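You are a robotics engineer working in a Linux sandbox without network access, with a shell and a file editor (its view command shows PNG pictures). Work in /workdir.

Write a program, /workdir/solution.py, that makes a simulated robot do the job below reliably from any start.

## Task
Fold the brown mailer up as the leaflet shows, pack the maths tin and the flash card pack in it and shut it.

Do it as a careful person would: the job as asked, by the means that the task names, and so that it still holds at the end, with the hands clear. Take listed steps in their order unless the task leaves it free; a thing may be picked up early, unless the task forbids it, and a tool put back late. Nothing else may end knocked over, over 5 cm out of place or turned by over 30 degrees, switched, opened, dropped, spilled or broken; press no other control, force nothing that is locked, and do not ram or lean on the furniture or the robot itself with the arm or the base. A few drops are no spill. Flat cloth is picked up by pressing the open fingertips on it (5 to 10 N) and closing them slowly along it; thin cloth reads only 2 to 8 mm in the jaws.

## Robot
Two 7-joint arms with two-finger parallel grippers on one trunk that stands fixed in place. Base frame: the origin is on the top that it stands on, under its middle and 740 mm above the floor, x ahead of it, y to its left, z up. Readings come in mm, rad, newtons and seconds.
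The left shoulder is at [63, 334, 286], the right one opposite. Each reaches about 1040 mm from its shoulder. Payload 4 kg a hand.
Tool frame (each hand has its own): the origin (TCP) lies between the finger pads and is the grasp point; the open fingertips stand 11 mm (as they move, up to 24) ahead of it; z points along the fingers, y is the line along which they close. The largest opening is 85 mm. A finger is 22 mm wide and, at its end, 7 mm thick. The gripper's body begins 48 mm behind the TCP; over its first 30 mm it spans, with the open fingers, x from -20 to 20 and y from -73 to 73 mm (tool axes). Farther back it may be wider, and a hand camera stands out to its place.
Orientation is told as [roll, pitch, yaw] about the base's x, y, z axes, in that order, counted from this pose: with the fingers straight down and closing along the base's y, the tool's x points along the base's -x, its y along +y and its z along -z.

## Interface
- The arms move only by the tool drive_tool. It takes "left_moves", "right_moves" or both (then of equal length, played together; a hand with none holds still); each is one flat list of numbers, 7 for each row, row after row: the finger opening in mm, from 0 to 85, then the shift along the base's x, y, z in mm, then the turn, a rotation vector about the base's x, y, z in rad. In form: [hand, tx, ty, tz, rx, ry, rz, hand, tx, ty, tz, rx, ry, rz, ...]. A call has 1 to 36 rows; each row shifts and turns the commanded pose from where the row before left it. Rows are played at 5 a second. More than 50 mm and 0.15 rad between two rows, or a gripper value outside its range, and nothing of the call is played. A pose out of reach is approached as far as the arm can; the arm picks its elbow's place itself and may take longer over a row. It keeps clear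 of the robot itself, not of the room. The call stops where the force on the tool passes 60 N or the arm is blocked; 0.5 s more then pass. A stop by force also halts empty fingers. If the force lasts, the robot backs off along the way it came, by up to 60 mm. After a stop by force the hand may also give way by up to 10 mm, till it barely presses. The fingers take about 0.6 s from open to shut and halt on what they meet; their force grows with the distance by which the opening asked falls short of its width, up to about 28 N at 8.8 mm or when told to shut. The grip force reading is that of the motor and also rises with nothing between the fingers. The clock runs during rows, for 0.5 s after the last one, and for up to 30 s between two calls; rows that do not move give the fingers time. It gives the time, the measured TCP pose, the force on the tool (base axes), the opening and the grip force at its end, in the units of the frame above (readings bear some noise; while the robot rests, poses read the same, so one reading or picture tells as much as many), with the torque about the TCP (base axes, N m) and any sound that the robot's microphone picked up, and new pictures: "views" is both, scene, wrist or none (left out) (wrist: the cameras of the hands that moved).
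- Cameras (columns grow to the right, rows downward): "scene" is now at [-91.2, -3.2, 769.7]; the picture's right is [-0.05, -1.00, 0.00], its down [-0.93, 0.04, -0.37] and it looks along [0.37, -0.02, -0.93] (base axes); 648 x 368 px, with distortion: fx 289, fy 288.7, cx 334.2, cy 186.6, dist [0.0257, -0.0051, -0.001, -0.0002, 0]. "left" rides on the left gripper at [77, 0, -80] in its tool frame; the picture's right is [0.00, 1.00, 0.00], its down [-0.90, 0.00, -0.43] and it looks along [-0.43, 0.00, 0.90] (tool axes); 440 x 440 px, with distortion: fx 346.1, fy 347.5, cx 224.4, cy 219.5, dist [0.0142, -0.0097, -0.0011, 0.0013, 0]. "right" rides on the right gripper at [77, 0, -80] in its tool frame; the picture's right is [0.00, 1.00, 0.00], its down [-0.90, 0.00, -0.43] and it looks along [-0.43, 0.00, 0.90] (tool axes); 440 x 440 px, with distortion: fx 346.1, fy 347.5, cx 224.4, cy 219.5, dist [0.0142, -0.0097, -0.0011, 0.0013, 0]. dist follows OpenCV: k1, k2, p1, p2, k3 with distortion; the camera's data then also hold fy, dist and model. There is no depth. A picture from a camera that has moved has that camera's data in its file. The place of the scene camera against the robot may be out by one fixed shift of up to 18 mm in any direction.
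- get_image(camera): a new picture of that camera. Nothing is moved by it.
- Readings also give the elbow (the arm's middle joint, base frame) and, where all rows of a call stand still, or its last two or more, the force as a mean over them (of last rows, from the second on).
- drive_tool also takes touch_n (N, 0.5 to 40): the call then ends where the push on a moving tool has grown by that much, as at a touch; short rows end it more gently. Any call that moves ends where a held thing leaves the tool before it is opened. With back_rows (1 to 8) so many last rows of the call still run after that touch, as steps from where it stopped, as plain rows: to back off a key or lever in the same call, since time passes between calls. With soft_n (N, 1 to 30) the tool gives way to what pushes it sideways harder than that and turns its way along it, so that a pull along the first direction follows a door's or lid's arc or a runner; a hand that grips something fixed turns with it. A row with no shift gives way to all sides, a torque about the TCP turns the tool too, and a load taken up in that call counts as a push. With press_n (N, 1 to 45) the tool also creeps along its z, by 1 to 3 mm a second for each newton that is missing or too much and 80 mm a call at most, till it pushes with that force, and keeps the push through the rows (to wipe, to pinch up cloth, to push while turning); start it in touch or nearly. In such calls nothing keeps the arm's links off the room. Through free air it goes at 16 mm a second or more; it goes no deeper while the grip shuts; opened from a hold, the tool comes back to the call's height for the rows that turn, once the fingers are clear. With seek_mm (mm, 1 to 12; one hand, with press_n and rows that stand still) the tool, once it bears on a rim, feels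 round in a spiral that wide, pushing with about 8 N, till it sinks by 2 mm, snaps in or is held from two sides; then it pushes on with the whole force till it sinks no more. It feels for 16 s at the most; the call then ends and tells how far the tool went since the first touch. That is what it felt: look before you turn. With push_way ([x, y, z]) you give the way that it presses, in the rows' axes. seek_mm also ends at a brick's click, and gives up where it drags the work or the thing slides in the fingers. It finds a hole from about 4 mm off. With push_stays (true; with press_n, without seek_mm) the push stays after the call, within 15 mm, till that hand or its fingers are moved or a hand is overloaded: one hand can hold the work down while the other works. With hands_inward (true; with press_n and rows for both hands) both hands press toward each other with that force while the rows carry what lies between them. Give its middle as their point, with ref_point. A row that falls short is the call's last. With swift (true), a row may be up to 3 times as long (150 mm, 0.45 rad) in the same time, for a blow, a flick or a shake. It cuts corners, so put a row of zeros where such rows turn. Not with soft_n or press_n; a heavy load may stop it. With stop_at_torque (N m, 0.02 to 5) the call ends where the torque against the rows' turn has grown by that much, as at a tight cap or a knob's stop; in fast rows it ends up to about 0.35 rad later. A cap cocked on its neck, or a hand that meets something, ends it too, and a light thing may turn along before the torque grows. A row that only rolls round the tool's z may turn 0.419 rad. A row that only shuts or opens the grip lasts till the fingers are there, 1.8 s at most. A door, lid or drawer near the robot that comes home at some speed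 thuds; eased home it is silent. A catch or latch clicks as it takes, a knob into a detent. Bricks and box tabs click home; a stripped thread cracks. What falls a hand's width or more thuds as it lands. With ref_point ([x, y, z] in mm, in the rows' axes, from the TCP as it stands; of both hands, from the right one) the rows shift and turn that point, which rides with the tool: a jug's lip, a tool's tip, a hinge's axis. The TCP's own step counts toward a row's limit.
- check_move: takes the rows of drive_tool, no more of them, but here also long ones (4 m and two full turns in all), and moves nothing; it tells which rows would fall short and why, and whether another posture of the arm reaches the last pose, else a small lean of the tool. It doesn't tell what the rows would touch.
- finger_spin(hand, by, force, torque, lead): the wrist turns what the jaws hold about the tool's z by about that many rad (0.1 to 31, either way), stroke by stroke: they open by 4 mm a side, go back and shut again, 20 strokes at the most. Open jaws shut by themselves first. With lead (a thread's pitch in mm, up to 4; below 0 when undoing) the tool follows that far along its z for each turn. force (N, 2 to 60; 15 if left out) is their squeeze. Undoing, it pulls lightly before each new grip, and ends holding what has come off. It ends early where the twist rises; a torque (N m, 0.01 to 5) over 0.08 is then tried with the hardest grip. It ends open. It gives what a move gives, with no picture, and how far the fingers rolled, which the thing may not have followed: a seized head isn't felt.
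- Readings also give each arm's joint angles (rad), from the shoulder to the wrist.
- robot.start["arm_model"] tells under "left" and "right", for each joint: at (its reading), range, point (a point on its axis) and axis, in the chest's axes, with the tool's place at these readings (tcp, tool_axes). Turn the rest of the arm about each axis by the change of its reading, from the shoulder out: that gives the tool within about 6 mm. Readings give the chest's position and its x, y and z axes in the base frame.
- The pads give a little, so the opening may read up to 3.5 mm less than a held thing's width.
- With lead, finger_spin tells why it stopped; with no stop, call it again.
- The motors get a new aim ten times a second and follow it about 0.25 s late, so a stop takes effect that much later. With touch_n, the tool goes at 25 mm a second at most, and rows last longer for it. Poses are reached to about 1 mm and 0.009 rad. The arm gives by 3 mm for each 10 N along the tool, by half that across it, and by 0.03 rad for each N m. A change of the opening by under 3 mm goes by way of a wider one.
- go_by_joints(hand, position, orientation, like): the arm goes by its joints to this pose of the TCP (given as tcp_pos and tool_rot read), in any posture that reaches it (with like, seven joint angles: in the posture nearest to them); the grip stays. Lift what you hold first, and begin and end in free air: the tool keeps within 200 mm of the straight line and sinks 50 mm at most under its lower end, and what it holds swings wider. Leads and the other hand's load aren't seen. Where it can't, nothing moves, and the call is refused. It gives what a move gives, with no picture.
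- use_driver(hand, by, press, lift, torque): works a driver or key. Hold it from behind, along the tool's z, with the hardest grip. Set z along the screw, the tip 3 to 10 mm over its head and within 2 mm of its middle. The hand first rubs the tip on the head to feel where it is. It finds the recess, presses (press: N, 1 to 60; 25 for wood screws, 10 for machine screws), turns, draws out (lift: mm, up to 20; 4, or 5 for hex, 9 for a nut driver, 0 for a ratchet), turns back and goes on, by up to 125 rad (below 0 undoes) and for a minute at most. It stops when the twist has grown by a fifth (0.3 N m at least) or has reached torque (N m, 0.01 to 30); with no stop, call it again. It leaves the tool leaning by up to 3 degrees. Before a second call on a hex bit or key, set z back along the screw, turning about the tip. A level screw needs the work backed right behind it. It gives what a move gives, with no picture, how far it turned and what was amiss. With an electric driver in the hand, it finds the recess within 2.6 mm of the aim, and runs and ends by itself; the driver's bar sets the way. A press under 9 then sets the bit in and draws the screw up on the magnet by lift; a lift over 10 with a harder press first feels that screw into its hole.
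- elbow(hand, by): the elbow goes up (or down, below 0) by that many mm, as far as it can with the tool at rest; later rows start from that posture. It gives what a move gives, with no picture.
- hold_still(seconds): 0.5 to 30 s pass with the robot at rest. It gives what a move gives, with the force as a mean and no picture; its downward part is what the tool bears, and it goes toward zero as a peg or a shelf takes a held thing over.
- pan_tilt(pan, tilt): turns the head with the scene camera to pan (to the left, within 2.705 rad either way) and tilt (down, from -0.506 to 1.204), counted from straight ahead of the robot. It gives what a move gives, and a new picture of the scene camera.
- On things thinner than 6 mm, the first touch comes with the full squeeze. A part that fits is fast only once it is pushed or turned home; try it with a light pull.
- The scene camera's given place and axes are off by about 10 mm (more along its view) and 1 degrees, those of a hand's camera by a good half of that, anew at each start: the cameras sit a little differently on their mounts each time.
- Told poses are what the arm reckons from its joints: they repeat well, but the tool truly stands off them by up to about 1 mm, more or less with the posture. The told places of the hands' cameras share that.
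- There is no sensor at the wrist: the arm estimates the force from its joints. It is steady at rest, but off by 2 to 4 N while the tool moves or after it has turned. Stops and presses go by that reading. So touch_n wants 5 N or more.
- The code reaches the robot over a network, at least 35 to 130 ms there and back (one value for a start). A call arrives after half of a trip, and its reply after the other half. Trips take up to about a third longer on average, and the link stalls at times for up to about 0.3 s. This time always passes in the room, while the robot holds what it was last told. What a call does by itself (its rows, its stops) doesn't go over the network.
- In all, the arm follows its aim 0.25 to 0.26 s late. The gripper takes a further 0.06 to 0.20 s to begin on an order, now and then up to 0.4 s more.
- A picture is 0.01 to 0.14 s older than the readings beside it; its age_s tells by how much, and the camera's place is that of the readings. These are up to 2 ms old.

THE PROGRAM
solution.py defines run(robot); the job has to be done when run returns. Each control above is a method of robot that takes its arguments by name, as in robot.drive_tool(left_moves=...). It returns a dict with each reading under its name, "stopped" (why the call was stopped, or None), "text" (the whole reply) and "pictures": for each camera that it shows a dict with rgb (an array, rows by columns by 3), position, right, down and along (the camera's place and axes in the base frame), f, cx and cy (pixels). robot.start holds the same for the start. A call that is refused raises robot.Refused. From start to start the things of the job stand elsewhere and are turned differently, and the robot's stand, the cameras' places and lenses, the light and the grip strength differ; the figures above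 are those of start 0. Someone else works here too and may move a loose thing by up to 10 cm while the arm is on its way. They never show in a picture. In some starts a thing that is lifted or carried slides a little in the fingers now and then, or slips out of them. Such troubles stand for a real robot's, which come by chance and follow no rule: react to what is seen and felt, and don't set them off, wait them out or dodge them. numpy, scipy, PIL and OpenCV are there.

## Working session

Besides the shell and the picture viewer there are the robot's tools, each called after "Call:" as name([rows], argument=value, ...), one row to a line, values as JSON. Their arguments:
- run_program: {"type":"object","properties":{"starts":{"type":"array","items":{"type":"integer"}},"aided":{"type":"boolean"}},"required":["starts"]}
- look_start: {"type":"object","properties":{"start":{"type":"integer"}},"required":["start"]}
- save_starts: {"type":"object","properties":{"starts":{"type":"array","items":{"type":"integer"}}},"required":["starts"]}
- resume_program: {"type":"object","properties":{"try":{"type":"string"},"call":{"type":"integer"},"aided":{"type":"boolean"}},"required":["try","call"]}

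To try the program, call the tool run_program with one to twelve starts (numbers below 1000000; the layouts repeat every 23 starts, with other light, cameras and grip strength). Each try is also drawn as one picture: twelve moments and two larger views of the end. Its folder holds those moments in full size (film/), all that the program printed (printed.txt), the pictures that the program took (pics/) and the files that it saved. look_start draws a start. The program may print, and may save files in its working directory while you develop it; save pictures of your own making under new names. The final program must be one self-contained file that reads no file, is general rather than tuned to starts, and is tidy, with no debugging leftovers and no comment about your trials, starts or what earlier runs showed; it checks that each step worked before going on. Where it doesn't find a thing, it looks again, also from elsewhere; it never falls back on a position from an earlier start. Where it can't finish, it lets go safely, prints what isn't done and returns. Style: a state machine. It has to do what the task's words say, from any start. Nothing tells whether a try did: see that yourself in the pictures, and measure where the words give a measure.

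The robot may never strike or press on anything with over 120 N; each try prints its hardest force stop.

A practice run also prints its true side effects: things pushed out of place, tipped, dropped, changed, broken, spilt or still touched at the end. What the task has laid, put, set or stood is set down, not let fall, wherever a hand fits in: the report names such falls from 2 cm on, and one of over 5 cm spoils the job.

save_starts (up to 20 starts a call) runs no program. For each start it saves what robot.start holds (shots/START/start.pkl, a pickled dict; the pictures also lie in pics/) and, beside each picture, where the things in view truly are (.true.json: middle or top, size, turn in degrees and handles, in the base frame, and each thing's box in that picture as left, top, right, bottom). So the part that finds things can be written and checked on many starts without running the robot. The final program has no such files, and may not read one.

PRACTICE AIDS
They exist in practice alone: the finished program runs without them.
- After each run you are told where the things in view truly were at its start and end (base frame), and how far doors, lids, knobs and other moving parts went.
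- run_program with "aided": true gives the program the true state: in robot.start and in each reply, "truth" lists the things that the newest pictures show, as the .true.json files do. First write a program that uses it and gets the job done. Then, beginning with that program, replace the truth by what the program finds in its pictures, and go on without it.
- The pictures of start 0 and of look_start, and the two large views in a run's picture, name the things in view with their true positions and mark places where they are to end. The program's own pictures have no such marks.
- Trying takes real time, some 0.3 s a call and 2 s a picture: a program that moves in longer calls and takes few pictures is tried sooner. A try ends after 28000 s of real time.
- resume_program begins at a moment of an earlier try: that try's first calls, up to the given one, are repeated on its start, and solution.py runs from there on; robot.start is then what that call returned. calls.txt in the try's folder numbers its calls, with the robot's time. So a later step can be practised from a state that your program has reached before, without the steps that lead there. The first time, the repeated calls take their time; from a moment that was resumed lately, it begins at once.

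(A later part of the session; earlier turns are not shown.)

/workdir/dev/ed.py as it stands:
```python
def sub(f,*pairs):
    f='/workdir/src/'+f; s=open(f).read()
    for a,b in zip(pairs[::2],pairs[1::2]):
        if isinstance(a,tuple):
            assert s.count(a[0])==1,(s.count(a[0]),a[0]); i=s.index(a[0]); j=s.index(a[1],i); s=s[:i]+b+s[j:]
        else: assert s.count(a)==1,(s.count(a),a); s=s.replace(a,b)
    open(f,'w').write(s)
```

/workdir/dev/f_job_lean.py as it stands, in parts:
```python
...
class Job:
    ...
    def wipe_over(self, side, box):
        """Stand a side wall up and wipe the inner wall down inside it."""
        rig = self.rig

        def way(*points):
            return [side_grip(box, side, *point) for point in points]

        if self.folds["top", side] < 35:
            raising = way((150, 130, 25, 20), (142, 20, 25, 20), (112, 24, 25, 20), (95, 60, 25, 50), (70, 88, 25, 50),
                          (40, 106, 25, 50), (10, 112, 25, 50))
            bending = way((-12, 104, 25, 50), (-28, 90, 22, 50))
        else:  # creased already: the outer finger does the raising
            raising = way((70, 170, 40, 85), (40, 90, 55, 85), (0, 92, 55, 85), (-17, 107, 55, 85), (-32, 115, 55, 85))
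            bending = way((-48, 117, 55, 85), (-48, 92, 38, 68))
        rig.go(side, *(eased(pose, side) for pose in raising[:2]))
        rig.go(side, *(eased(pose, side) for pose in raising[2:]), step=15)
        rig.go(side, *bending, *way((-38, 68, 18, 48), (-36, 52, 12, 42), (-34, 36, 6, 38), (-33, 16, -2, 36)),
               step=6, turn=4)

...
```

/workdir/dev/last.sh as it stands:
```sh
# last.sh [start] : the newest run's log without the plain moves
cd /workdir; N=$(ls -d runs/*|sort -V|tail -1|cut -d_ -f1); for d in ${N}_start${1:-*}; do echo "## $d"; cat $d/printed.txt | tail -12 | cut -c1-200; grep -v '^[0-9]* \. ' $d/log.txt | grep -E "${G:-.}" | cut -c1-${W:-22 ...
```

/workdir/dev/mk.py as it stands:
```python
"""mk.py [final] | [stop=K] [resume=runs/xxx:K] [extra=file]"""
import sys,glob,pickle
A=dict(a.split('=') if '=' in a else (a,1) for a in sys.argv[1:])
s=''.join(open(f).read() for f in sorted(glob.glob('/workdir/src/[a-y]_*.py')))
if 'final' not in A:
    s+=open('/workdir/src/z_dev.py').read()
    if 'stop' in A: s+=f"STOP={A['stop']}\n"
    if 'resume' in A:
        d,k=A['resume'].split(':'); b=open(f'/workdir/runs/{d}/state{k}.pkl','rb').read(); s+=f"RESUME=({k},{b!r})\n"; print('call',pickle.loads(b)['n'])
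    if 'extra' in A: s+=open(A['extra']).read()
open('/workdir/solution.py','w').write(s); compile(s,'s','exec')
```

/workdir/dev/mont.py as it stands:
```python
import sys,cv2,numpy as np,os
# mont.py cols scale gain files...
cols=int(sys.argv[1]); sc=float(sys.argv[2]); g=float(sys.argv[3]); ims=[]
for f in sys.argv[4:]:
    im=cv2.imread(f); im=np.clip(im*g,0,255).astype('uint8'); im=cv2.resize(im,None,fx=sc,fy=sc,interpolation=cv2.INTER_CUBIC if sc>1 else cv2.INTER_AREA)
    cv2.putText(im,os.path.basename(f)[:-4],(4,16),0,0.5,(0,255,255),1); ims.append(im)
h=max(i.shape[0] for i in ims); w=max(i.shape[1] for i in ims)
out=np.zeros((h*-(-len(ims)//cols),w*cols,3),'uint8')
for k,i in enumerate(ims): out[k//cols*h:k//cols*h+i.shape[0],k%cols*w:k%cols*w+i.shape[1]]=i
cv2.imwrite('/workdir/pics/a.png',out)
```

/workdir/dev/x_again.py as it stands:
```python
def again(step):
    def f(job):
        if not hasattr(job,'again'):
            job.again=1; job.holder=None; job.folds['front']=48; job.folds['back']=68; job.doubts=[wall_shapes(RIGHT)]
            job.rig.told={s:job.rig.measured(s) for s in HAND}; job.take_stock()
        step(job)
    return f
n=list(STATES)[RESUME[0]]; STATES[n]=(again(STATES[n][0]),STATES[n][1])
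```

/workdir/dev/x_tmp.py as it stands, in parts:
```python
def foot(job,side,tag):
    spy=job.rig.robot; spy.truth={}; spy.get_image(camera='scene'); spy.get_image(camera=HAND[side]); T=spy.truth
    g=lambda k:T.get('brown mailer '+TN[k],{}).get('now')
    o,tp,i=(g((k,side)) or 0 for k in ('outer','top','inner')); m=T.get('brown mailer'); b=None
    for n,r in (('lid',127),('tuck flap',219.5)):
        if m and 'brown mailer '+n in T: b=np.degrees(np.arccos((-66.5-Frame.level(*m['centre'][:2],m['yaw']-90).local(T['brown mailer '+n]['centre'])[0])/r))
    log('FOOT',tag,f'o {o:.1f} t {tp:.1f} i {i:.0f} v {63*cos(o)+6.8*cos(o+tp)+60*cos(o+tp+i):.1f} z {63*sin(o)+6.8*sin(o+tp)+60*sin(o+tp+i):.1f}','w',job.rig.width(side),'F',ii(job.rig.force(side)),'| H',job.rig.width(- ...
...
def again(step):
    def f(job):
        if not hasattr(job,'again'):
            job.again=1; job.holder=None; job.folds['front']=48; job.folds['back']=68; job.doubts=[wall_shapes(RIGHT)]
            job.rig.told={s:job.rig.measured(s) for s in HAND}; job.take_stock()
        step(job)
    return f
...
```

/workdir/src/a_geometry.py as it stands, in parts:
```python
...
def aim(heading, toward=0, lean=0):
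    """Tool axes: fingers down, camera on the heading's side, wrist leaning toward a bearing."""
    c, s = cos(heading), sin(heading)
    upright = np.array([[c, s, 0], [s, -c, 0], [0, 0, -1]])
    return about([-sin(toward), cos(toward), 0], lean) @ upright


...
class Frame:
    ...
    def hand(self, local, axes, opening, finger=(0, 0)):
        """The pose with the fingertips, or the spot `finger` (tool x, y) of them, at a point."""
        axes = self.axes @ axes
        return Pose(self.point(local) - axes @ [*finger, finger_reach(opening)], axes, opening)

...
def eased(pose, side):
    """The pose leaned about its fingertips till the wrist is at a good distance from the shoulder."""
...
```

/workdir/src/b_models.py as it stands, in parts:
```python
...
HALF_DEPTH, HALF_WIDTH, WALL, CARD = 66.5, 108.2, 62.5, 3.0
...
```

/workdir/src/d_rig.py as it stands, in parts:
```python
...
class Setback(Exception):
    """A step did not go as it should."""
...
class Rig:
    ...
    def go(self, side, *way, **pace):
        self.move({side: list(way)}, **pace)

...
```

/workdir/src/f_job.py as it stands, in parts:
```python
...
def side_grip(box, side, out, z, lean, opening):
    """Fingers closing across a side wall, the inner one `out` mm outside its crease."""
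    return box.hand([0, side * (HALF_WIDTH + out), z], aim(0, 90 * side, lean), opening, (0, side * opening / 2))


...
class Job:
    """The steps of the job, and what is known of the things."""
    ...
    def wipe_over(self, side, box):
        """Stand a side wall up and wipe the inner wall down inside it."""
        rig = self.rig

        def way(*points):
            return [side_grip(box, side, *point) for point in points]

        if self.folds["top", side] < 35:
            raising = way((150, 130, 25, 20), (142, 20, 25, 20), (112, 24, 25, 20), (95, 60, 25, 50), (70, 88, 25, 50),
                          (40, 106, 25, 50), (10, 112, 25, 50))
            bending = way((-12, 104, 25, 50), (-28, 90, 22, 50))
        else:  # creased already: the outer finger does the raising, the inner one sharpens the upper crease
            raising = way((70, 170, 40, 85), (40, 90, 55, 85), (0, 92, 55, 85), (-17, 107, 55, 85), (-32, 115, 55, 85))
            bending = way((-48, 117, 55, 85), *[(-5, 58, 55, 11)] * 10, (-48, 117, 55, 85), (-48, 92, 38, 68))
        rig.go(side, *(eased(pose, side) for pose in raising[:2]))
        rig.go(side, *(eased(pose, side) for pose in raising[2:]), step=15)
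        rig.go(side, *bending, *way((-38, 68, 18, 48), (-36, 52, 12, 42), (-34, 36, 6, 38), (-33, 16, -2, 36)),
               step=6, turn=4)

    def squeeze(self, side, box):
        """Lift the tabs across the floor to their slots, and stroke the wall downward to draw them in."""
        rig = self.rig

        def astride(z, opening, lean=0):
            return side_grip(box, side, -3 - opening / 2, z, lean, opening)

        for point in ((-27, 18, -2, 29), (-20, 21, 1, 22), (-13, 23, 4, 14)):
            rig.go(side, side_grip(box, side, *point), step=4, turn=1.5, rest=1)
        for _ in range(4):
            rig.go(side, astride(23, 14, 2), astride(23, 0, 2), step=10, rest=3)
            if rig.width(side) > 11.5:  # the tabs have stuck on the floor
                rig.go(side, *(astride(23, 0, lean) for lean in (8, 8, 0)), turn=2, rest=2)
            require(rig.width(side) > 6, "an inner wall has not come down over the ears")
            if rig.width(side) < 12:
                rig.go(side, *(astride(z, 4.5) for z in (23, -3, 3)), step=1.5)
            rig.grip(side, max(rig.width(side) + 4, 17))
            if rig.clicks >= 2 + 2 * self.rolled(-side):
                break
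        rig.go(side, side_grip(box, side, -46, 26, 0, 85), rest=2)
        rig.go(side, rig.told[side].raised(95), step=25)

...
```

Call:
resume_program(try="065_start24", call=184, aided=true)

```text
start 24: the program ran to its end; ended at 473 s after 85 calls; force stops 0; side effects: none; picture: runs/078_start24/film.png
truly, at the start (base frame, mm): brown mailer middle [222.0, -74.0, 2.0], turned 107.0 degrees; maths tin middle [261.0, -404.0, 9.0], turned -168.0 degrees; brown mailer inside top [218.0, -75.0, 3.0], turned 107.0 degrees; flash card pack middle [247.0, 367.0, 9.0], turned 128.0 degrees; brown mailer right front ear middle [275.0, 83.0, 2.0], turned to -0.0 degrees (shut 90.0, open 0.0); brown mailer front wall middle [315.0, -46.0, 2.0], turned to 0.0 degrees (shut 90.0, open 0.0); brown mailer left front ear middle [353.0, -175.0, 2.0], turned to -0.0 degrees (shut 90.0, open 0.0); brown mailer left inner wall middle [282.0, -274.0, 2.0], turned to 0.0 degrees (shut 90.0, open 0.0); brown mailer right outer wall middle [181.0, 60.0, 2.0], turned to 0.0 degrees (shut 90.0, open 0.0); brown mailer right wall top middle [171.0, 93.0, 2.0], turned to 0.0 degrees (shut 90.0, open 0.0); brown mailer left wall top middle [272.0, -241.0, 2.0], turned to 0.0 degrees (shut 90.0, open 0.0); brown mailer right inner wall middle [161.0, 126.0, 2.0], turned to 0.0 degrees (shut 90.0, open 0.0); brown mailer left outer wall middle [262.0, -208.0, 2.0], turned to 0.0 degrees (shut 90.0, open 0.0)
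truly, at the end (base frame, mm): brown mailer middle [231.0, -40.0, 2.0], turned 103.0 degrees; maths tin middle [261.0, -404.0, 9.0], turned -168.0 degrees; brown mailer inside top [228.0, -41.0, 3.0], turned 103.0 degrees; flash card pack middle [247.0, 367.0, 9.0], turned 128.0 degrees; brown mailer tuck flap middle [87.0, -74.0, 207.0], turned to -0.1 degrees (shut 90.0, open 0.0); brown mailer right lid wing middle [92.0, 51.0, 122.0], turned to -0.7 degrees (shut 90.0, open 0.0); brown mailer left lid wing middle [149.0, -183.0, 122.0], turned to 1.0 degrees (shut 90.0, open 0.0); brown mailer left inner wall middle [260.0, -158.0, 73.0], turned to 64.0 degrees (shut 90.0, open 0.0); brown mailer lid middle [121.0, -66.0, 121.0], turned to -0.7 degrees (shut 90.0, open 0.0); brown mailer right inner wall middle [186.0, 151.0, 52.0], turned to 0.9 degrees (shut 90.0, open 0.0); brown mailer left wall top middle [266.0, -184.0, 54.0], turned to 35.1 degrees (shut 90.0, open 0.0); brown mailer left front ear middle [317.0, -131.0, 44.0], turned to 82.4 degrees (shut 90.0, open 0.0); brown mailer right front ear middle [266.0, 89.0, 42.0], turned to 66.4 degrees (shut 90.0, open 0.0); brown mailer right back ear middle [156.0, 58.0, 40.0], turned to 74.3 degrees (shut 90.0, open 0.0); brown mailer right wall top middle [193.0, 122.0, 34.0], turned to 0.8 degrees (shut 90.0, open 0.0); brown mailer left back ear middle [209.0, -159.0, 40.0], turned to 79.4 degrees (shut 90.0, open 0.0)
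truly, parts that move: brown mailer right front ear turns from 90 (shut) to 0 (open) degrees: -0 at the start, -0 to 93 on the way, 66.4 at the end; brown mailer front wall turns from 90 (shut) to 0 (open) degrees: 0 at the start, 0 to 89.6 on the way, 51.5 at the end; brown mailer left front ear turns from 90 (shut) to 0 (open) degrees: -0 at the start, -0 to 89.9 on the way, 82.4 at the end; brown mailer left inner wall turns from 90 (shut) to 0 (open) degrees: 0 at the start, 0 to 118.1 on the way, 64 at the end; brown mailer right outer wall turns from 90 (shut) to 0 (open) degrees: 0 at the start, 0 to 30.9 on the way, 27.3 at the end; brown mailer right wall top turns from 90 (shut) to 0 (open) degrees: 0 at the start, 0 to 1 on the way, 0.8 at the end; brown mailer left wall top turns from 90 (shut) to 0 (open) degrees: 0 at the start, 0 to 67.7 on the way, 35.1 at the end; brown mailer right inner wall turns from 90 (shut) to 0 (open) degrees: 0 at the start, 0 to 1.1 on the way, 0.9 at the end
Could not roll the right wall: the mailer is not to be seen in the shape that it should have
Not done: roll the right wall, roll the left wall, pack the maths tin, pack the flash cards, fold the right wing, fold the left wing and the tuck flap, shut the lid
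```

```bash
cd /workdir; G='FOOT|!!' W=130 sh dev/last.sh | sed 's/| H.*cl/cl/; s/ f .*(/(/' | head -12
```

```text
## runs/078_start24
Could not roll the right wall: the mailer is not to be seen in the shape that it should have
Not done: roll the right wall, roll the left wall, pack the maths tin, pack the flash cards, fold the right wing, fold the left wing and the tuck flap, shut the lid
FOOT sque 29 o 88.8 t 54.1 i 107 v -24.9 z 10.8 w 29.6 F 0,2,-1 cl 0('tilt 0', '227,-8,2,105')
FOOT sque 22 o 89.5 t 56.9 i 112 v -17.7 z 8.1 w 22.6 F -1,2,-1 cl 0('tilt 1', '227,-8,3,105')
FOOT sque 14 o 90.0 t 59.8 i 116 v -10.7 z 6.6 w 14.8 F -1,2,-2 cl 0('tilt 1', '228,-8,4,105')
FOOT sque 0 o 90.3 t 61.5 i 118 v -6.4 z 6.2 w 9.6 F -1,5,1 cl 0('tilt 1', '228,-13,3,104')
FOOT sque 4 o 90.1 t 66.7 i 113 v -6.4 z 5.7 w 9.2 F 2,-1,8 cl 0('tilt 0', '228,-12,2,105')
FOOT sque 17 o 89.8 t 64.5 i 111 v -10.8 z 6.2 w 17.8 F 1,1,1 cl 0('tilt 0', '228,-12,2,105')
FOOT sque 0 o 90.2 t 63.9 i 116 v -6.3 z 6.0 w 10.7 F -1,0,-2 cl 0('tilt 3', '229,-14,7,105')
FOOT sque 4 o 90.1 t 67.0 i 113 v -6.4 z 5.6 w 9.2 F 1,-2,6 cl 0('tilt 0', '228,-11,2,105')
FOOT sque 17 o 89.9 t 63.9 i 112 v -10.1 z 6.1 w 17.8 F 0,2,2 cl 0('tilt 0', '228,-11,2,105')
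```

```bash
cd /workdir/dev; cat > x_sq.py <<'E'
def wipe_over(self,side,box):
    rig=self.rig
    def way(*points): return [side_grip(box, side, *point) for point in points]
    raising = way((70, 170, 40, 85), (40, 90, 55, 85), (0, 92, 55, 85), (-17, 107, 55, 85), (-32, 115, 55, 85))
    rig.go(side, *(eased(pose, side) for pose in raising[:2]))
    rig.go(side, *(eased(pose, side) for pose in raising[2:]), step=15)
    for p in ((-48,117,55,85),(-20,80,55,37),(-10,66,55,20),(-5,58,55,11),(-3,54,55,6),(-20,80,55,37),(-12,72,40,18),(-10,64,30,13),(-10,58,30,13),(-10,52,30,13)):
        rig.go(side,*way(p),step=6,turn=4,rest=2); foot(self,side,p)
    raise Setback('x')
Job.wipe_over=wipe_over; Job.let_go=lambda s:0
E
cat x_f2.py x_sq.py x_again.py > x_tmp.py;  python3 mk.py resume=065_start24:8 stop=8 extra=x_tmp.py
```

```text
call 130
```

Call:
resume_program(try="065_start24", call=184, aided=true)

```text
start 24: the program ran to its end; ended at 421 s after 53 calls; force stops 0; side effects: kit box right front ear is still touched; kit box right back ear is still touched; kit box left side is still touched; kit box left inner is still touched; picture: runs/079_start24/film.png
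truly, at the start (base frame, mm): brown mailer middle [222.0, -74.0, 2.0], turned 107.0 degrees; maths tin middle [261.0, -404.0, 9.0], turned -168.0 degrees; brown mailer inside top [218.0, -75.0, 3.0], turned 107.0 degrees; flash card pack middle [247.0, 367.0, 9.0], turned 128.0 degrees; brown mailer right front ear middle [275.0, 83.0, 2.0], turned to -0.0 degrees (shut 90.0, open 0.0); brown mailer front wall middle [315.0, -46.0, 2.0], turned to 0.0 degrees (shut 90.0, open 0.0); brown mailer left front ear middle [353.0, -175.0, 2.0], turned to -0.0 degrees (shut 90.0, open 0.0); brown mailer left inner wall middle [282.0, -274.0, 2.0], turned to 0.0 degrees (shut 90.0, open 0.0); brown mailer right outer wall middle [181.0, 60.0, 2.0], turned to 0.0 degrees (shut 90.0, open 0.0); brown mailer right wall top middle [171.0, 93.0, 2.0], turned to 0.0 degrees (shut 90.0, open 0.0); brown mailer left wall top middle [272.0, -241.0, 2.0], turned to 0.0 degrees (shut 90.0, open 0.0); brown mailer right inner wall middle [161.0, 126.0, 2.0], turned to 0.0 degrees (shut 90.0, open 0.0); brown mailer left outer wall middle [262.0, -208.0, 2.0], turned to 0.0 degrees (shut 90.0, open 0.0)
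truly, at the end (base frame, mm): brown mailer middle [229.0, -7.0, 2.0], turned 105.0 degrees; maths tin middle [261.0, -404.0, 9.0], turned -168.0 degrees; brown mailer inside top [226.0, -8.0, 3.0], turned 105.0 degrees; flash card pack middle [247.0, 367.0, 9.0], turned 128.0 degrees; brown mailer left wall top middle [258.0, -111.0, 67.0], turned to 54.0 degrees (shut 90.0, open 0.0); brown mailer left outer wall middle [258.0, -113.0, 33.0], turned to 87.9 degrees (shut 90.0, open 0.0); brown mailer left inner wall middle [253.0, -94.0, 41.0], turned to 99.7 degrees (shut 90.0, open 0.0); brown mailer left back ear middle [221.0, -118.0, 32.0], turned to 89.5 degrees (shut 90.0, open 0.0); brown mailer right front ear middle [239.0, 102.0, 33.0], turned to 93.4 degrees (shut 90.0, open 0.0); brown mailer right back ear middle [166.0, 88.0, 32.0], turned to 83.9 degrees (shut 90.0, open 0.0); brown mailer left front ear middle [293.0, -99.0, 33.0], turned to 89.4 degrees (shut 90.0, open 0.0); brown mailer right outer wall middle [194.0, 125.0, 15.0], turned to 26.0 degrees (shut 90.0, open 0.0); brown mailer right wall top middle [186.0, 155.0, 31.0], turned to 0.8 degrees (shut 90.0, open 0.0); brown mailer left lid wing middle [195.0, -141.0, 131.0], turned to 1.1 degrees (shut 90.0, open 0.0); brown mailer right lid wing middle [131.0, 91.0, 131.0], turned to -1.0 degrees (shut 90.0, open 0.0); brown mailer right inner wall middle [178.0, 184.0, 47.0], turned to 0.9 degrees (shut 90.0, open 0.0)
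truly, parts that move: brown mailer right front ear turns from 90 (shut) to 0 (open) degrees: -0 at the start, -0 to 95.6 on the way, 93.4 at the end; brown mailer front wall turns from 90 (shut) to 0 (open) degrees: 0 at the start, 0 to 89.6 on the way, 88.3 at the end; brown mailer left front ear turns from 90 (shut) to 0 (open) degrees: -0 at the start, -0 to 89.6 on the way, 89.4 at the end; brown mailer left inner wall turns from 90 (shut) to 0 (open) degrees: 0 at the start, 0 to 107.7 on the way, 99.7 at the end; brown mailer right outer wall turns from 90 (shut) to 0 (open) degrees: 0 at the start, 0 to 31.1 on the way, 26 at the end; brown mailer right wall top turns from 90 (shut) to 0 (open) degrees: 0 at the start, 0 to 1 on the way, 0.8 at the end; brown mailer left wall top turns from 90 (shut) to 0 (open) degrees: 0 at the start, 0 to 54 on the way, 54 at the end; brown mailer right inner wall turns from 90 (shut) to 0 (open) degrees: 0 at the start, 0 to 1.1 on the way, 0.9 at the end
Could not roll the right wall: x
Not done: roll the right wall, roll the left wall, pack the maths tin, pack the flash cards, fold the right wing, fold the left wing and the tuck flap, shut the lid
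```

```bash
cd /workdir; G='FOOT|!!' W=150 sh dev/last.sh | sed 's/| H.*cl/cl/; s/ f .*(/(/' | head -14;  cd runs/079*/pics; python3 ../../../dev/mont.py 3 0.9 1.2 $(ls *right.png | tail -10 | sed -n '2p;4p;9p')
```

```text
## runs/079_start24
Could not roll the right wall: x
Not done: roll the right wall, roll the left wall, pack the maths tin, pack the flash cards, fold the right wing, fold the left wing and the tuck flap, shut the lid
FOOT (-48, 117, 55, 85) o 89.8 t 35.0 i 64 v -63.0 z 59.7 w 85.1 F 2,-3,-1 cl 0('tilt 0', '230,-11,2,105')
FOOT (-20, 80, 55, 37) o 85.0 t 35.0 i 64 v -57.8 z 64.8 w 36.6 F -1,-2,-1 cl 0('tilt 1', '229,-6,3,105')
FOOT (-10, 66, 55, 20) o 84.9 t 43.2 i 83 v -50.0 z 37.2 w 21.1 F -2,-2,0 cl 0('tilt 0', '230,-6,2,105')
FOOT (-5, 58, 55, 11) o 83.9 t 43.2 i 89 v -45.7 z 32.5 w 20.0 F 2,1,8 cl 0('tilt 0', '229,-6,2,105')
FOOT (-3, 54, 55, 6) o 83.9 t 43.1 i 89 v -45.7 z 32.5 w 20.0 F 2,-1,15 cl 0('tilt 0', '229,-6,2,105')
FOOT (-20, 80, 55, 37) o 82.7 t 39.4 i 70 v -54.3 z 55.7 w 36.6 F 0,-2,-3 cl 0('tilt 2', '229,-6,5,105')
FOOT (-12, 72, 40, 18) o 82.9 t 39.1 i 91 v -46.3 z 35.8 w 19.6 F -1,-1,-1 cl 0('tilt 3', '229,-7,6,105')
FOOT (-10, 64, 30, 13) o 85.6 t 32.5 i 105 v -42.3 z 27.9 w 15.5 F 0,-1,-1 cl 0('tilt 1', '229,-7,3,105')
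FOOT (-10, 58, 30, 13) o 86.7 t 34.8 i 108 v -39.1 z 23.3 w 14.8 F 0,-1,8 cl 0('tilt 0', '229,-7,2,105')
FOOT (-10, 52, 30, 13) o 87.9 t 54.0 i 100 v -31.6 z 14.4 w 15.5 F 0,2,16 cl 0('tilt 0', '229,-7,2,105')
```

View /workdir/pics/a.png

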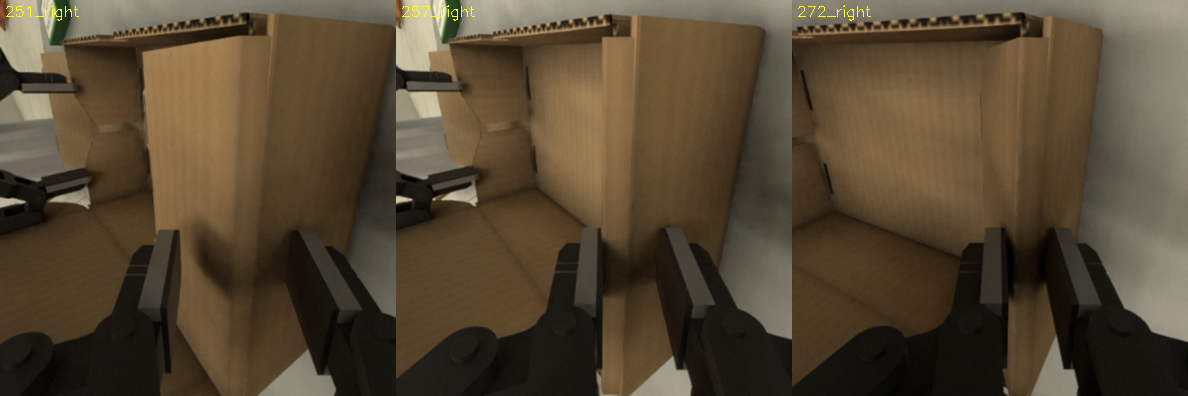

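```bash
cd /workdir/dev; cat > x_sq.py <<'E'
def wipe_over(self,side,box):
    rig=self.rig
    def way(*points): return [side_grip(box, side, *point) for point in points]
    raising = way((70, 170, 40, 85), (40, 90, 55, 85), (0, 92, 55, 85), (-17, 107, 55, 85), (-32, 115, 55, 85))
    rig.go(side, *(eased(pose, side) for pose in raising[:2]))
    rig.go(side, *(eased(pose, side) for pose in raising[2:]), step=15)
    for p in ((-47,117,55,85),(-26,91,55,52),(-12,70,55,27),(-14,63,55,27),(-16,58,55,27),(-16,53,55,27),(-16,63,55,27),(-14,72,55,29),(-47,117,55,85)):
        rig.go(side,*way(p),step=6,turn=4,rest=2); foot(self,side,p)
    rig.go(side, *way((-48, 92, 38, 68),(-38, 68, 18, 48), (-36, 52, 12, 42), (-34, 36, 6, 38), (-33, 16, -2, 36)),step=6, turn=4)
Job.wipe_over=wipe_over; Job.let_go=lambda s:0
E
cat x_f2.py x_sq.py x_again.py > x_tmp.py;  python3 mk.py resume=065_start24:8 stop=8 extra=x_tmp.py
```

```text
call 130
```

Call:
resume_program(try="065_start24", call=184, aided=true)

```text
start 24: the program ran to its end; ended at 471 s after 106 calls; force stops 0; side effects: kit box right back ear is still touched; kit box left side is still touched; picture: runs/080_start24/film.png
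truly, at the start (base frame, mm): brown mailer middle [222.0, -74.0, 2.0], turned 107.0 degrees; maths tin middle [261.0, -404.0, 9.0], turned -168.0 degrees; brown mailer inside top [218.0, -75.0, 3.0], turned 107.0 degrees; flash card pack middle [247.0, 367.0, 9.0], turned 128.0 degrees; brown mailer right front ear middle [275.0, 83.0, 2.0], turned to -0.0 degrees (shut 90.0, open 0.0); brown mailer front wall middle [315.0, -46.0, 2.0], turned to 0.0 degrees (shut 90.0, open 0.0); brown mailer left front ear middle [353.0, -175.0, 2.0], turned to -0.0 degrees (shut 90.0, open 0.0); brown mailer left inner wall middle [282.0, -274.0, 2.0], turned to 0.0 degrees (shut 90.0, open 0.0); brown mailer right outer wall middle [181.0, 60.0, 2.0], turned to 0.0 degrees (shut 90.0, open 0.0); brown mailer right wall top middle [171.0, 93.0, 2.0], turned to 0.0 degrees (shut 90.0, open 0.0); brown mailer left wall top middle [272.0, -241.0, 2.0], turned to 0.0 degrees (shut 90.0, open 0.0); brown mailer right inner wall middle [161.0, 126.0, 2.0], turned to 0.0 degrees (shut 90.0, open 0.0); brown mailer left outer wall middle [262.0, -208.0, 2.0], turned to 0.0 degrees (shut 90.0, open 0.0)
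truly, at the end (base frame, mm): brown mailer middle [237.0, -40.0, 42.0], turned 104.0 degrees; maths tin middle [261.0, -404.0, 9.0], turned -168.0 degrees; brown mailer inside top [233.0, -40.0, 43.0], turned 104.0 degrees; flash card pack middle [247.0, 367.0, 9.0], turned 128.0 degrees; brown mailer left inner wall middle [258.0, -123.0, 152.0], turned to 64.8 degrees (shut 90.0, open 0.0); brown mailer left outer wall middle [264.0, -146.0, 112.0], turned to 51.2 degrees (shut 90.0, open 0.0); brown mailer left wall top middle [266.0, -154.0, 146.0], turned to 35.6 degrees (shut 90.0, open 0.0); brown mailer left back ear middle [220.0, -135.0, 113.0], turned to 82.5 degrees (shut 90.0, open 0.0); brown mailer right back ear middle [168.0, 64.0, 30.0], turned to 74.3 degrees (shut 90.0, open 0.0); brown mailer left front ear middle [316.0, -107.0, 121.0], turned to 83.3 degrees (shut 90.0, open 0.0); brown mailer right outer wall middle [204.0, 88.0, 5.0], turned to 28.9 degrees (shut 90.0, open 0.0); brown mailer right wall top middle [196.0, 122.0, 10.0], turned to 0.8 degrees (shut 90.0, open 0.0); brown mailer right front ear middle [267.0, 95.0, 36.0], turned to 66.7 degrees (shut 90.0, open 0.0); brown mailer right inner wall middle [188.0, 155.0, 15.0], turned to 0.9 degrees (shut 90.0, open 0.0); brown mailer right lid wing middle [118.0, 95.0, 116.0], turned to -1.3 degrees (shut 90.0, open 0.0); brown mailer left lid wing middle [174.0, -121.0, 206.0], turned to 1.0 degrees (shut 90.0, open 0.0)
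truly, parts that move: brown mailer right front ear turns from 90 (shut) to 0 (open) degrees: -0 at the start, -0 to 91.8 on the way, 66.7 at the end; brown mailer front wall turns from 90 (shut) to 0 (open) degrees: 0 at the start, 0 to 89.6 on the way, 88.1 at the end; brown mailer left front ear turns from 90 (shut) to 0 (open) degrees: -0 at the start, -0 to 89.9 on the way, 83.3 at the end; brown mailer left inner wall turns from 90 (shut) to 0 (open) degrees: 0 at the start, 0 to 118.4 on the way, 64.8 at the end; brown mailer right outer wall turns from 90 (shut) to 0 (open) degrees: 0 at the start, 0 to 30.8 on the way, 28.9 at the end; brown mailer right wall top turns from 90 (shut) to 0 (open) degrees: 0 at the start, 0 to 1 on the way, 0.8 at the end; brown mailer left wall top turns from 90 (shut) to 0 (open) degrees: 0 at the start, 0 to 68.1 on the way, 35.6 at the end; brown mailer right inner wall turns from 90 (shut) to 0 (open) degrees: 0 at the start, 0 to 1.1 on the way, 0.9 at the end
Could not roll the right wall: the mailer is not to be seen in the shape that it should have
Not done: roll the right wall, roll the left wall, pack the maths tin, pack the flash cards, fold the right wing, fold the left wing and the tuck flap, shut the lid
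```

```bash
cd /workdir; G='FOOT|!!' W=150 sh dev/last.sh | sed 's/| H.*cl/cl/; s/ f .*(/(/' | head -19
```

```text
## runs/080_start24
Could not roll the right wall: the mailer is not to be seen in the shape that it should have
Not done: roll the right wall, roll the left wall, pack the maths tin, pack the flash cards, fold the right wing, fold the left wing and the tuck flap, shut the lid
FOOT (-47, 117, 55, 85) o 88.1 t 35.1 i 64 v -61.2 z 61.3 w 85.1 F 1,-4,-1 cl 0('tilt 0', '231,-13,2,105')
FOOT (-26, 91, 55, 52) o 84.3 t 35.1 i 64 v -57.0 z 65.3 w 52.2 F 0,-1,0 cl 0('tilt 0', '231,-12,2,105')
FOOT (-12, 70, 55, 27) o 85.1 t 35.3 i 64 v -57.9 z 64.2 w 27.4 F -1,-1,0 cl 0('tilt 0', '231,-12,2,105')
FOOT (-14, 63, 55, 27) o 87.0 t 45.7 i 79 v -52.6 z 36.7 w 27.8 F -2,-4,2 cl 0('tilt 0', '231,-12,2,105')
FOOT (-16, 58, 55, 27) o 88.7 t 47.9 i 81 v -50.8 z 30.7 w 29.2 F 1,-4,9 cl 0('tilt 0', '231,-12,2,105')
FOOT (-16, 53, 55, 27) o 86.9 t 65.2 i 80 v -39.2 z 18.6 w 30.7 F 2,-6,18 cl 0('tilt 0', '231,-12,2,105')
172 !! wipe_over:1614 stopped in row 4 (right hand): the held thing left the tool; t
FOOT (-16, 63, 55, 27) o 84.0 t 46.8 i 84 v -46.8 z 33.1 w 28.9 F 0,-4,-1 cl 0('tilt 1', '231,-10,3,105')
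FOOT (-14, 72, 55, 29) o 79.2 t 42.2 i 78 v -48.3 z 47.6 w 29.6 F 0,-3,-2 cl 0('tilt 2', '230,-10,6,105')
FOOT (-47, 117, 55, 85) o 81.6 t 39.3 i 70 v -53.2 z 56.9 w 85.1 F 0,-3,-2 cl 0('tilt 2', '230,-10,5,105')
FOOT sque 29 o 88.6 t 54.2 i 105 v -26.5 z 11.5 w 28.9 F 0,1,-1 cl 0('tilt 0', '230,-10,2,105')
FOOT sque 22 o 89.4 t 56.5 i 111 v -18.9 z 8.4 w 21.1 F 0,2,-2 cl 0('tilt 1', '230,-10,3,105')
FOOT sque 14 o 90.0 t 60.0 i 115 v -10.8 z 6.6 w 14.4 F 0,2,-2 cl 0('tilt 1', '230,-10,3,105')
FOOT sque 0 o 90.3 t 61.3 i 118 v -6.3 z 6.2 w 9.6 F -1,6,1 cl 0('tilt 0', '230,-12,2,105')
FOOT sque 4 o 90.1 t 66.9 i 113 v -6.4 z 5.7 w 9.2 F 1,-1,10 cl 0('tilt 0', '230,-12,2,105')
FOOT sque 17 o 89.8 t 64.7 i 111 v -10.8 z 6.1 w 17.8 F 0,1,2 cl 0('tilt 0', '230,-12,2,105')
```

```bash
cd /workdir/dev; python3 - <<'E'
from ed import sub
sub('f_job.py',
'''            bending = way((-48, 117, 55, 85), *[(-5, 58, 55, 11)] * 10, (-48, 117, 55, 85), (-48, 92, 38, 68))
''','''            bending = way((-47, 117, 55, 85), (-14, 70, 55, 27), (-17, 56, 55, 27), *[(-21, 44, 55, 27)] * 8,
                          (-17, 64, 55, 30), (-30, 78, 38, 45))
''','side_grip(box, side, -46, 26, 0, 85), rest=2)','side_grip(box, side, -46, 26, 0, 85), side_grip(box, side, -66, 30, 0, 85), step=10)')
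E
cat x_f2.py x_again.py > x_tmp.py;  python3 mk.py resume=065_start24:8 stop=8 extra=x_tmp.py
```

```text
call 130
```

Call:
resume_program(try="065_start24", call=184, aided=true)

```text
start 24: the program ran to its end; ended at 474 s after 84 calls; force stops 0; side effects: none; picture: runs/081_start24/film.png
truly, at the start (base frame, mm): brown mailer middle [222.0, -74.0, 2.0], turned 107.0 degrees; maths tin middle [261.0, -404.0, 9.0], turned -168.0 degrees; brown mailer inside top [218.0, -75.0, 3.0], turned 107.0 degrees; flash card pack middle [247.0, 367.0, 9.0], turned 128.0 degrees; brown mailer right front ear middle [275.0, 83.0, 2.0], turned to -0.0 degrees (shut 90.0, open 0.0); brown mailer front wall middle [315.0, -46.0, 2.0], turned to 0.0 degrees (shut 90.0, open 0.0); brown mailer left front ear middle [353.0, -175.0, 2.0], turned to -0.0 degrees (shut 90.0, open 0.0); brown mailer left inner wall middle [282.0, -274.0, 2.0], turned to 0.0 degrees (shut 90.0, open 0.0); brown mailer right outer wall middle [181.0, 60.0, 2.0], turned to 0.0 degrees (shut 90.0, open 0.0); brown mailer right wall top middle [171.0, 93.0, 2.0], turned to 0.0 degrees (shut 90.0, open 0.0); brown mailer left wall top middle [272.0, -241.0, 2.0], turned to 0.0 degrees (shut 90.0, open 0.0); brown mailer right inner wall middle [161.0, 126.0, 2.0], turned to 0.0 degrees (shut 90.0, open 0.0); brown mailer left outer wall middle [262.0, -208.0, 2.0], turned to 0.0 degrees (shut 90.0, open 0.0)
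truly, at the end (base frame, mm): brown mailer middle [227.0, -12.0, 2.0], turned 106.0 degrees; maths tin middle [261.0, -404.0, 9.0], turned -168.0 degrees; brown mailer inside top [223.0, -13.0, 3.0], turned 106.0 degrees; flash card pack middle [247.0, 367.0, 9.0], turned 128.0 degrees; brown mailer tuck flap middle [92.0, -50.0, 209.0], turned to -0.1 degrees (shut 90.0, open 0.0); brown mailer right lid wing middle [89.0, 75.0, 124.0], turned to -1.3 degrees (shut 90.0, open 0.0); brown mailer left lid wing middle [154.0, -157.0, 124.0], turned to 1.0 degrees (shut 90.0, open 0.0); brown mailer lid middle [122.0, -41.0, 122.0], turned to -1.1 degrees (shut 90.0, open 0.0); brown mailer left inner wall middle [260.0, -130.0, 71.0], turned to 63.9 degrees (shut 90.0, open 0.0); brown mailer left wall top middle [267.0, -156.0, 53.0], turned to 37.3 degrees (shut 90.0, open 0.0); brown mailer right front ear middle [256.0, 109.0, 43.0], turned to 82.3 degrees (shut 90.0, open 0.0); brown mailer right back ear middle [151.0, 82.0, 40.0], turned to 79.3 degrees (shut 90.0, open 0.0); brown mailer left front ear middle [314.0, -100.0, 43.0], turned to 82.5 degrees (shut 90.0, open 0.0); brown mailer left back ear middle [210.0, -131.0, 40.0], turned to 79.5 degrees (shut 90.0, open 0.0); brown mailer right inner wall middle [174.0, 179.0, 47.0], turned to 0.9 degrees (shut 90.0, open 0.0); brown mailer right wall top middle [182.0, 150.0, 31.0], turned to 0.8 degrees (shut 90.0, open 0.0)
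truly, parts that move: brown mailer right front ear turns from 90 (shut) to 0 (open) degrees: -0 at the start, -0 to 91.8 on the way, 82.3 at the end; brown mailer front wall turns from 90 (shut) to 0 (open) degrees: 0 at the start, 0 to 89.5 on the way, 53.7 at the end; brown mailer left front ear turns from 90 (shut) to 0 (open) degrees: -0 at the start, -0 to 89.8 on the way, 82.5 at the end; brown mailer left inner wall turns from 90 (shut) to 0 (open) degrees: 0 at the start, 0 to 116.5 on the way, 63.9 at the end; brown mailer right outer wall turns from 90 (shut) to 0 (open) degrees: 0 at the start, 0 to 31.2 on the way, 26.3 at the end; brown mailer right wall top turns from 90 (shut) to 0 (open) degrees: 0 at the start, 0 to 1 on the way, 0.8 at the end; brown mailer left wall top turns from 90 (shut) to 0 (open) degrees: 0 at the start, 0 to 69.8 on the way, 37.3 at the end; brown mailer right inner wall turns from 90 (shut) to 0 (open) degrees: 0 at the start, 0 to 1.1 on the way, 0.9 at the end
Could not roll the right wall: a side wall has come undone
Not done: roll the right wall, roll the left wall, pack the maths tin, pack the flash cards, fold the right wing, fold the left wing and the tuck flap, shut the lid
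```

```bash
cd /workdir; G='FOOT|!!' W=150 sh dev/last.sh | sed 's/| H.*cl/cl/; s/ f .*(/(/' | head -15
```

```text
## runs/081_start24
Could not roll the right wall: a side wall has come undone
Not done: roll the right wall, roll the left wall, pack the maths tin, pack the flash cards, fold the right wing, fold the left wing and the tuck flap, shut the lid
FOOT sque 29 o 88.7 t 55.8 i 105 v -25.1 z 10.7 w 29.2 F 0,2,-1 cl 0('tilt 1', '228,-8,3,105')
FOOT sque 22 o 89.4 t 58.8 i 110 v -17.6 z 7.9 w 22.6 F -1,2,-1 cl 0('tilt 1', '228,-8,4,105')
FOOT sque 14 o 89.9 t 61.3 i 114 v -10.9 z 6.5 w 14.8 F -2,3,-2 cl 0('tilt 2', '228,-9,5,105')
FOOT sque 0 o 90.2 t 63.3 i 116 v -6.4 z 6.0 w 10.0 F 0,5,0 cl 0('tilt 1', '229,-12,4,105')
FOOT sque 4 o 90.0 t 69.1 i 111 v -6.2 z 5.4 w 9.2 F 1,-1,8 cl 0('tilt 0', '229,-12,2,105')
FOOT sque 17 o 89.7 t 67.2 i 108 v -10.7 z 5.9 w 17.8 F 0,1,2 cl 0('tilt 0', '229,-11,2,105')
FOOT sque 0 o 90.1 t 65.6 i 114 v -6.4 z 5.8 w 10.7 F -2,0,0 cl 0('tilt 2', '230,-13,5,105')
FOOT sque 4 o 90.0 t 69.8 i 110 v -6.3 z 5.3 w 9.2 F 2,-2,7 cl 0('tilt 0', '229,-11,2,105')
FOOT sque 17 o 89.8 t 66.4 i 109 v -10.8 z 5.9 w 17.8 F 0,0,2 cl 0('tilt 0', '229,-11,2,105')
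FOOT sque 0 o 90.2 t 64.6 i 115 v -6.4 z 5.9 w 10.4 F 0,1,-2 cl 0('tilt 2', '230,-13,5,105')
FOOT sque 4 o 90.0 t 68.7 i 111 v -6.3 z 5.5 w 9.2 F 2,-2,9 cl 0('tilt 0', '229,-11,2,105')
FOOT sque 17 o 89.8 t 65.7 i 110 v -10.2 z 6.0 w 17.8 F 1,1,2 cl 0('tilt 0', '229,-11,2,105')
```

```bash
cd /workdir/dev; python3 - <<'E'
from ed import sub
sub('f_job.py',
'''            bending = way((-47, 117, 55, 85), (-14, 70, 55, 27), (-17, 56, 55, 27), *[(-21, 44, 55, 27)] * 8,
                          (-17, 64, 55, 30), (-30, 78, 38, 45))
''','''            bending = way((-48, 117, 55, 85), (-48, 92, 38, 68))
''','''        else:  # creased already: the outer finger does the raising, the inner one sharpens the upper crease
''','''        else:  # creased already: the outer finger does the raising
            self.sharpen_top(side, box)
''','''    def squeeze(self, side, box):
''','''    def sharpen_top(self, side, box):
        """Stand a sprung wall up and press on its narrow top, so that this lies flat when the wall is rolled again."""
        def way(*points):
            return [eased(box.hand([0, side * (HALF_WIDTH + out), z], aim(90 * side, 90 * side, 30), 0), side)
                    for out, z in points]

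        self.rig.go(side, *way((85, 130), (85, 42)))
        self.rig.go(side, *way((45, 50), (12, 56), (8, 64), (-3, 72), (-8, 55)), step=5, rest=8)
        self.rig.go(side, *way((-5, 72), (30, 110), (70, 150)), step=15)

    def squeeze(self, side, box):
''')
E
(cat x_f2.py x_again.py; echo "traced('sharpen_top')") > x_tmp.py;  python3 mk.py resume=065_start24:8 stop=8 extra=x_tmp.py
```

```text
call 130
```

Call:
resume_program(try="065_start24", call=184, aided=true)

```text
start 24: the program ran to its end; ended at 525 s after 94 calls; force stops 0; side effects: none; picture: runs/082_start24/film.png
truly, at the start (base frame, mm): brown mailer middle [222.0, -74.0, 2.0], turned 107.0 degrees; maths tin middle [261.0, -404.0, 9.0], turned -168.0 degrees; brown mailer inside top [218.0, -75.0, 3.0], turned 107.0 degrees; flash card pack middle [247.0, 367.0, 9.0], turned 128.0 degrees; brown mailer right front ear middle [275.0, 83.0, 2.0], turned to -0.0 degrees (shut 90.0, open 0.0); brown mailer front wall middle [315.0, -46.0, 2.0], turned to 0.0 degrees (shut 90.0, open 0.0); brown mailer left front ear middle [353.0, -175.0, 2.0], turned to -0.0 degrees (shut 90.0, open 0.0); brown mailer left inner wall middle [282.0, -274.0, 2.0], turned to 0.0 degrees (shut 90.0, open 0.0); brown mailer right outer wall middle [181.0, 60.0, 2.0], turned to 0.0 degrees (shut 90.0, open 0.0); brown mailer right wall top middle [171.0, 93.0, 2.0], turned to 0.0 degrees (shut 90.0, open 0.0); brown mailer left wall top middle [272.0, -241.0, 2.0], turned to 0.0 degrees (shut 90.0, open 0.0); brown mailer right inner wall middle [161.0, 126.0, 2.0], turned to 0.0 degrees (shut 90.0, open 0.0); brown mailer left outer wall middle [262.0, -208.0, 2.0], turned to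 0.0 degrees (shut 90.0, open 0.0)
truly, at the end (base frame, mm): brown mailer middle [222.0, -11.0, 2.0], turned 108.0 degrees; maths tin middle [261.0, -404.0, 9.0], turned -168.0 degrees; brown mailer inside top [219.0, -12.0, 3.0], turned 108.0 degrees; flash card pack middle [247.0, 367.0, 9.0], turned 128.0 degrees; brown mailer tuck flap middle [85.0, -55.0, 208.0], turned to -0.1 degrees (shut 90.0, open 0.0); brown mailer left lid wing middle [154.0, -160.0, 123.0], turned to 1.0 degrees (shut 90.0, open 0.0); brown mailer right lid wing middle [78.0, 69.0, 123.0], turned to -1.0 degrees (shut 90.0, open 0.0); brown mailer left inner wall middle [260.0, -127.0, 72.0], turned to 68.4 degrees (shut 90.0, open 0.0); brown mailer lid middle [117.0, -45.0, 121.0], turned to -1.0 degrees (shut 90.0, open 0.0); brown mailer left wall top middle [268.0, -152.0, 54.0], turned to 31.3 degrees (shut 90.0, open 0.0); brown mailer left front ear middle [314.0, -95.0, 44.0], turned to 82.4 degrees (shut 90.0, open 0.0); brown mailer right front ear middle [247.0, 112.0, 44.0], turned to 82.3 degrees (shut 90.0, open 0.0); brown mailer left back ear middle [210.0, -131.0, 40.0], turned to 79.5 degrees (shut 90.0, open 0.0); brown mailer right back ear middle [141.0, 79.0, 40.0], turned to 79.3 degrees (shut 90.0, open 0.0); brown mailer right inner wall middle [161.0, 176.0, 50.0], turned to 0.8 degrees (shut 90.0, open 0.0); brown mailer left outer wall middle [262.0, -133.0, 26.0], turned to 50.9 degrees (shut 90.0, open 0.0)
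truly, parts that move: brown mailer right front ear turns from 90 (shut) to 0 (open) degrees: -0 at the start, -0 to 109.7 on the way, 82.3 at the end; brown mailer front wall turns from 90 (shut) to 0 (open) degrees: 0 at the start, 0 to 92 on the way, 52.6 at the end; brown mailer left front ear turns from 90 (shut) to 0 (open) degrees: -0 at the start, -0 to 124.9 on the way, 82.4 at the end; brown mailer left inner wall turns from 90 (shut) to 0 (open) degrees: 0 at the start, 0 to 103.6 on the way, 68.4 at the end; brown mailer right outer wall turns from 90 (shut) to 0 (open) degrees: 0 at the start, 0 to 31 on the way, 28.2 at the end; brown mailer right wall top turns from 90 (shut) to 0 (open) degrees: 0 at the start, 0 to 1 on the way, 0.8 at the end; brown mailer left wall top turns from 90 (shut) to 0 (open) degrees: 0 at the start, 0 to 35.9 on the way, 31.3 at the end; brown mailer right inner wall turns from 90 (shut) to 0 (open) degrees: 0 at the start, 0 to 1.1 on the way, 0.8 at the end
Could not roll the right wall: a side wall has come undone
Not done: roll the right wall, roll the left wall, pack the maths tin, pack the flash cards, fold the right wing, fold the left wing and the tuck flap, shut the lid
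```

```bash
cd /workdir; G='FOOT|!!' W=150 sh dev/last.sh | sed 's/| H.*cl/cl/; s/ f .*(/(/' | head -18
```

```text
## runs/082_start24
Could not roll the right wall: a side wall has come undone
Not done: roll the right wall, roll the left wall, pack the maths tin, pack the flash cards, fold the right wing, fold the left wing and the tuck flap, shut the lid
FOOT shar 0 o 47.9 t 35.0 i 64 v -7.0 z 86.5 w 0.0 F -1,-1,0 cl 0('tilt 0', '231,-13,2,105')
FOOT shar 0 o 90.4 t 35.1 i 64 v -63.6 z 58.9 w 0.0 F 2,-11,13 cl 0('tilt 0', '227,2,2,105')
FOOT shar 0 o 51.5 t 35.1 i 64 v -12.5 z 85.8 w 0.0 F -1,0,-2 cl 0('tilt 0', '226,2,2,105')
163 !! wipe_over:1219 stopped in row 21 (left hand): the held thing left the tool; t
FOOT sque 29 o 84.7 t 30.7 i 104 v -43.7 z 31.1 w 46.6 F 0,5,1 cl 0('tilt 0', '229,-4,2,105')
FOOT sque 22 o 83.7 t 34.0 i 98 v -45.1 z 33.8 w 45.1 F -2,6,1 cl 0('tilt 0', '229,-8,2,105')
FOOT sque 14 o 79.7 t 35.5 i 88 v -46.6 z 44.0 w 45.1 F -2,5,3 cl 0('tilt 0', '230,-8,2,105')
FOOT sque 0 o 77.3 t 35.9 i 86 v -45.6 z 48.4 w 44.8 F -1,4,6 cl 0('tilt 0', '230,-8,2,105')
FOOT sque 0 o 79.0 t 29.4 i 91 v -46.6 z 48.1 w 44.0 F 0,0,8 cl 0('tilt 0', '230,-8,2,105')
FOOT sque 48 o 72.1 t 30.6 i 88 v -41.0 z 55.2 w 54.0 F 0,-3,6 cl 0('tilt 0', '230,-8,2,105')
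FOOT sque 0 o 72.2 t 27.8 i 91 v -40.8 z 55.1 w 51.4 F 1,2,6 cl 0('tilt 0', '230,-8,2,105')
FOOT sque 0 o 73.8 t 24.8 i 94 v -42.0 z 54.0 w 50.3 F 0,-3,11 cl 0('tilt 0', '229,-8,2,105')
FOOT sque 54 o 70.4 t 33.7 i 85 v -39.8 z 56.9 w 60.3 F 0,-1,4 cl 0('tilt 0', '229,-8,2,105')
FOOT sque 0 o 71.7 t 29.4 i 89 v -40.5 z 55.7 w 52.2 F 1,-1,6 cl 0('tilt 0', '229,-8,2,105')
FOOT sque 0 o 73.7 t 26.5 i 92 v -42.1 z 54.2 w 50.7 F 1,-3,8 cl 0('tilt 0', '229,-8,2,105')
```

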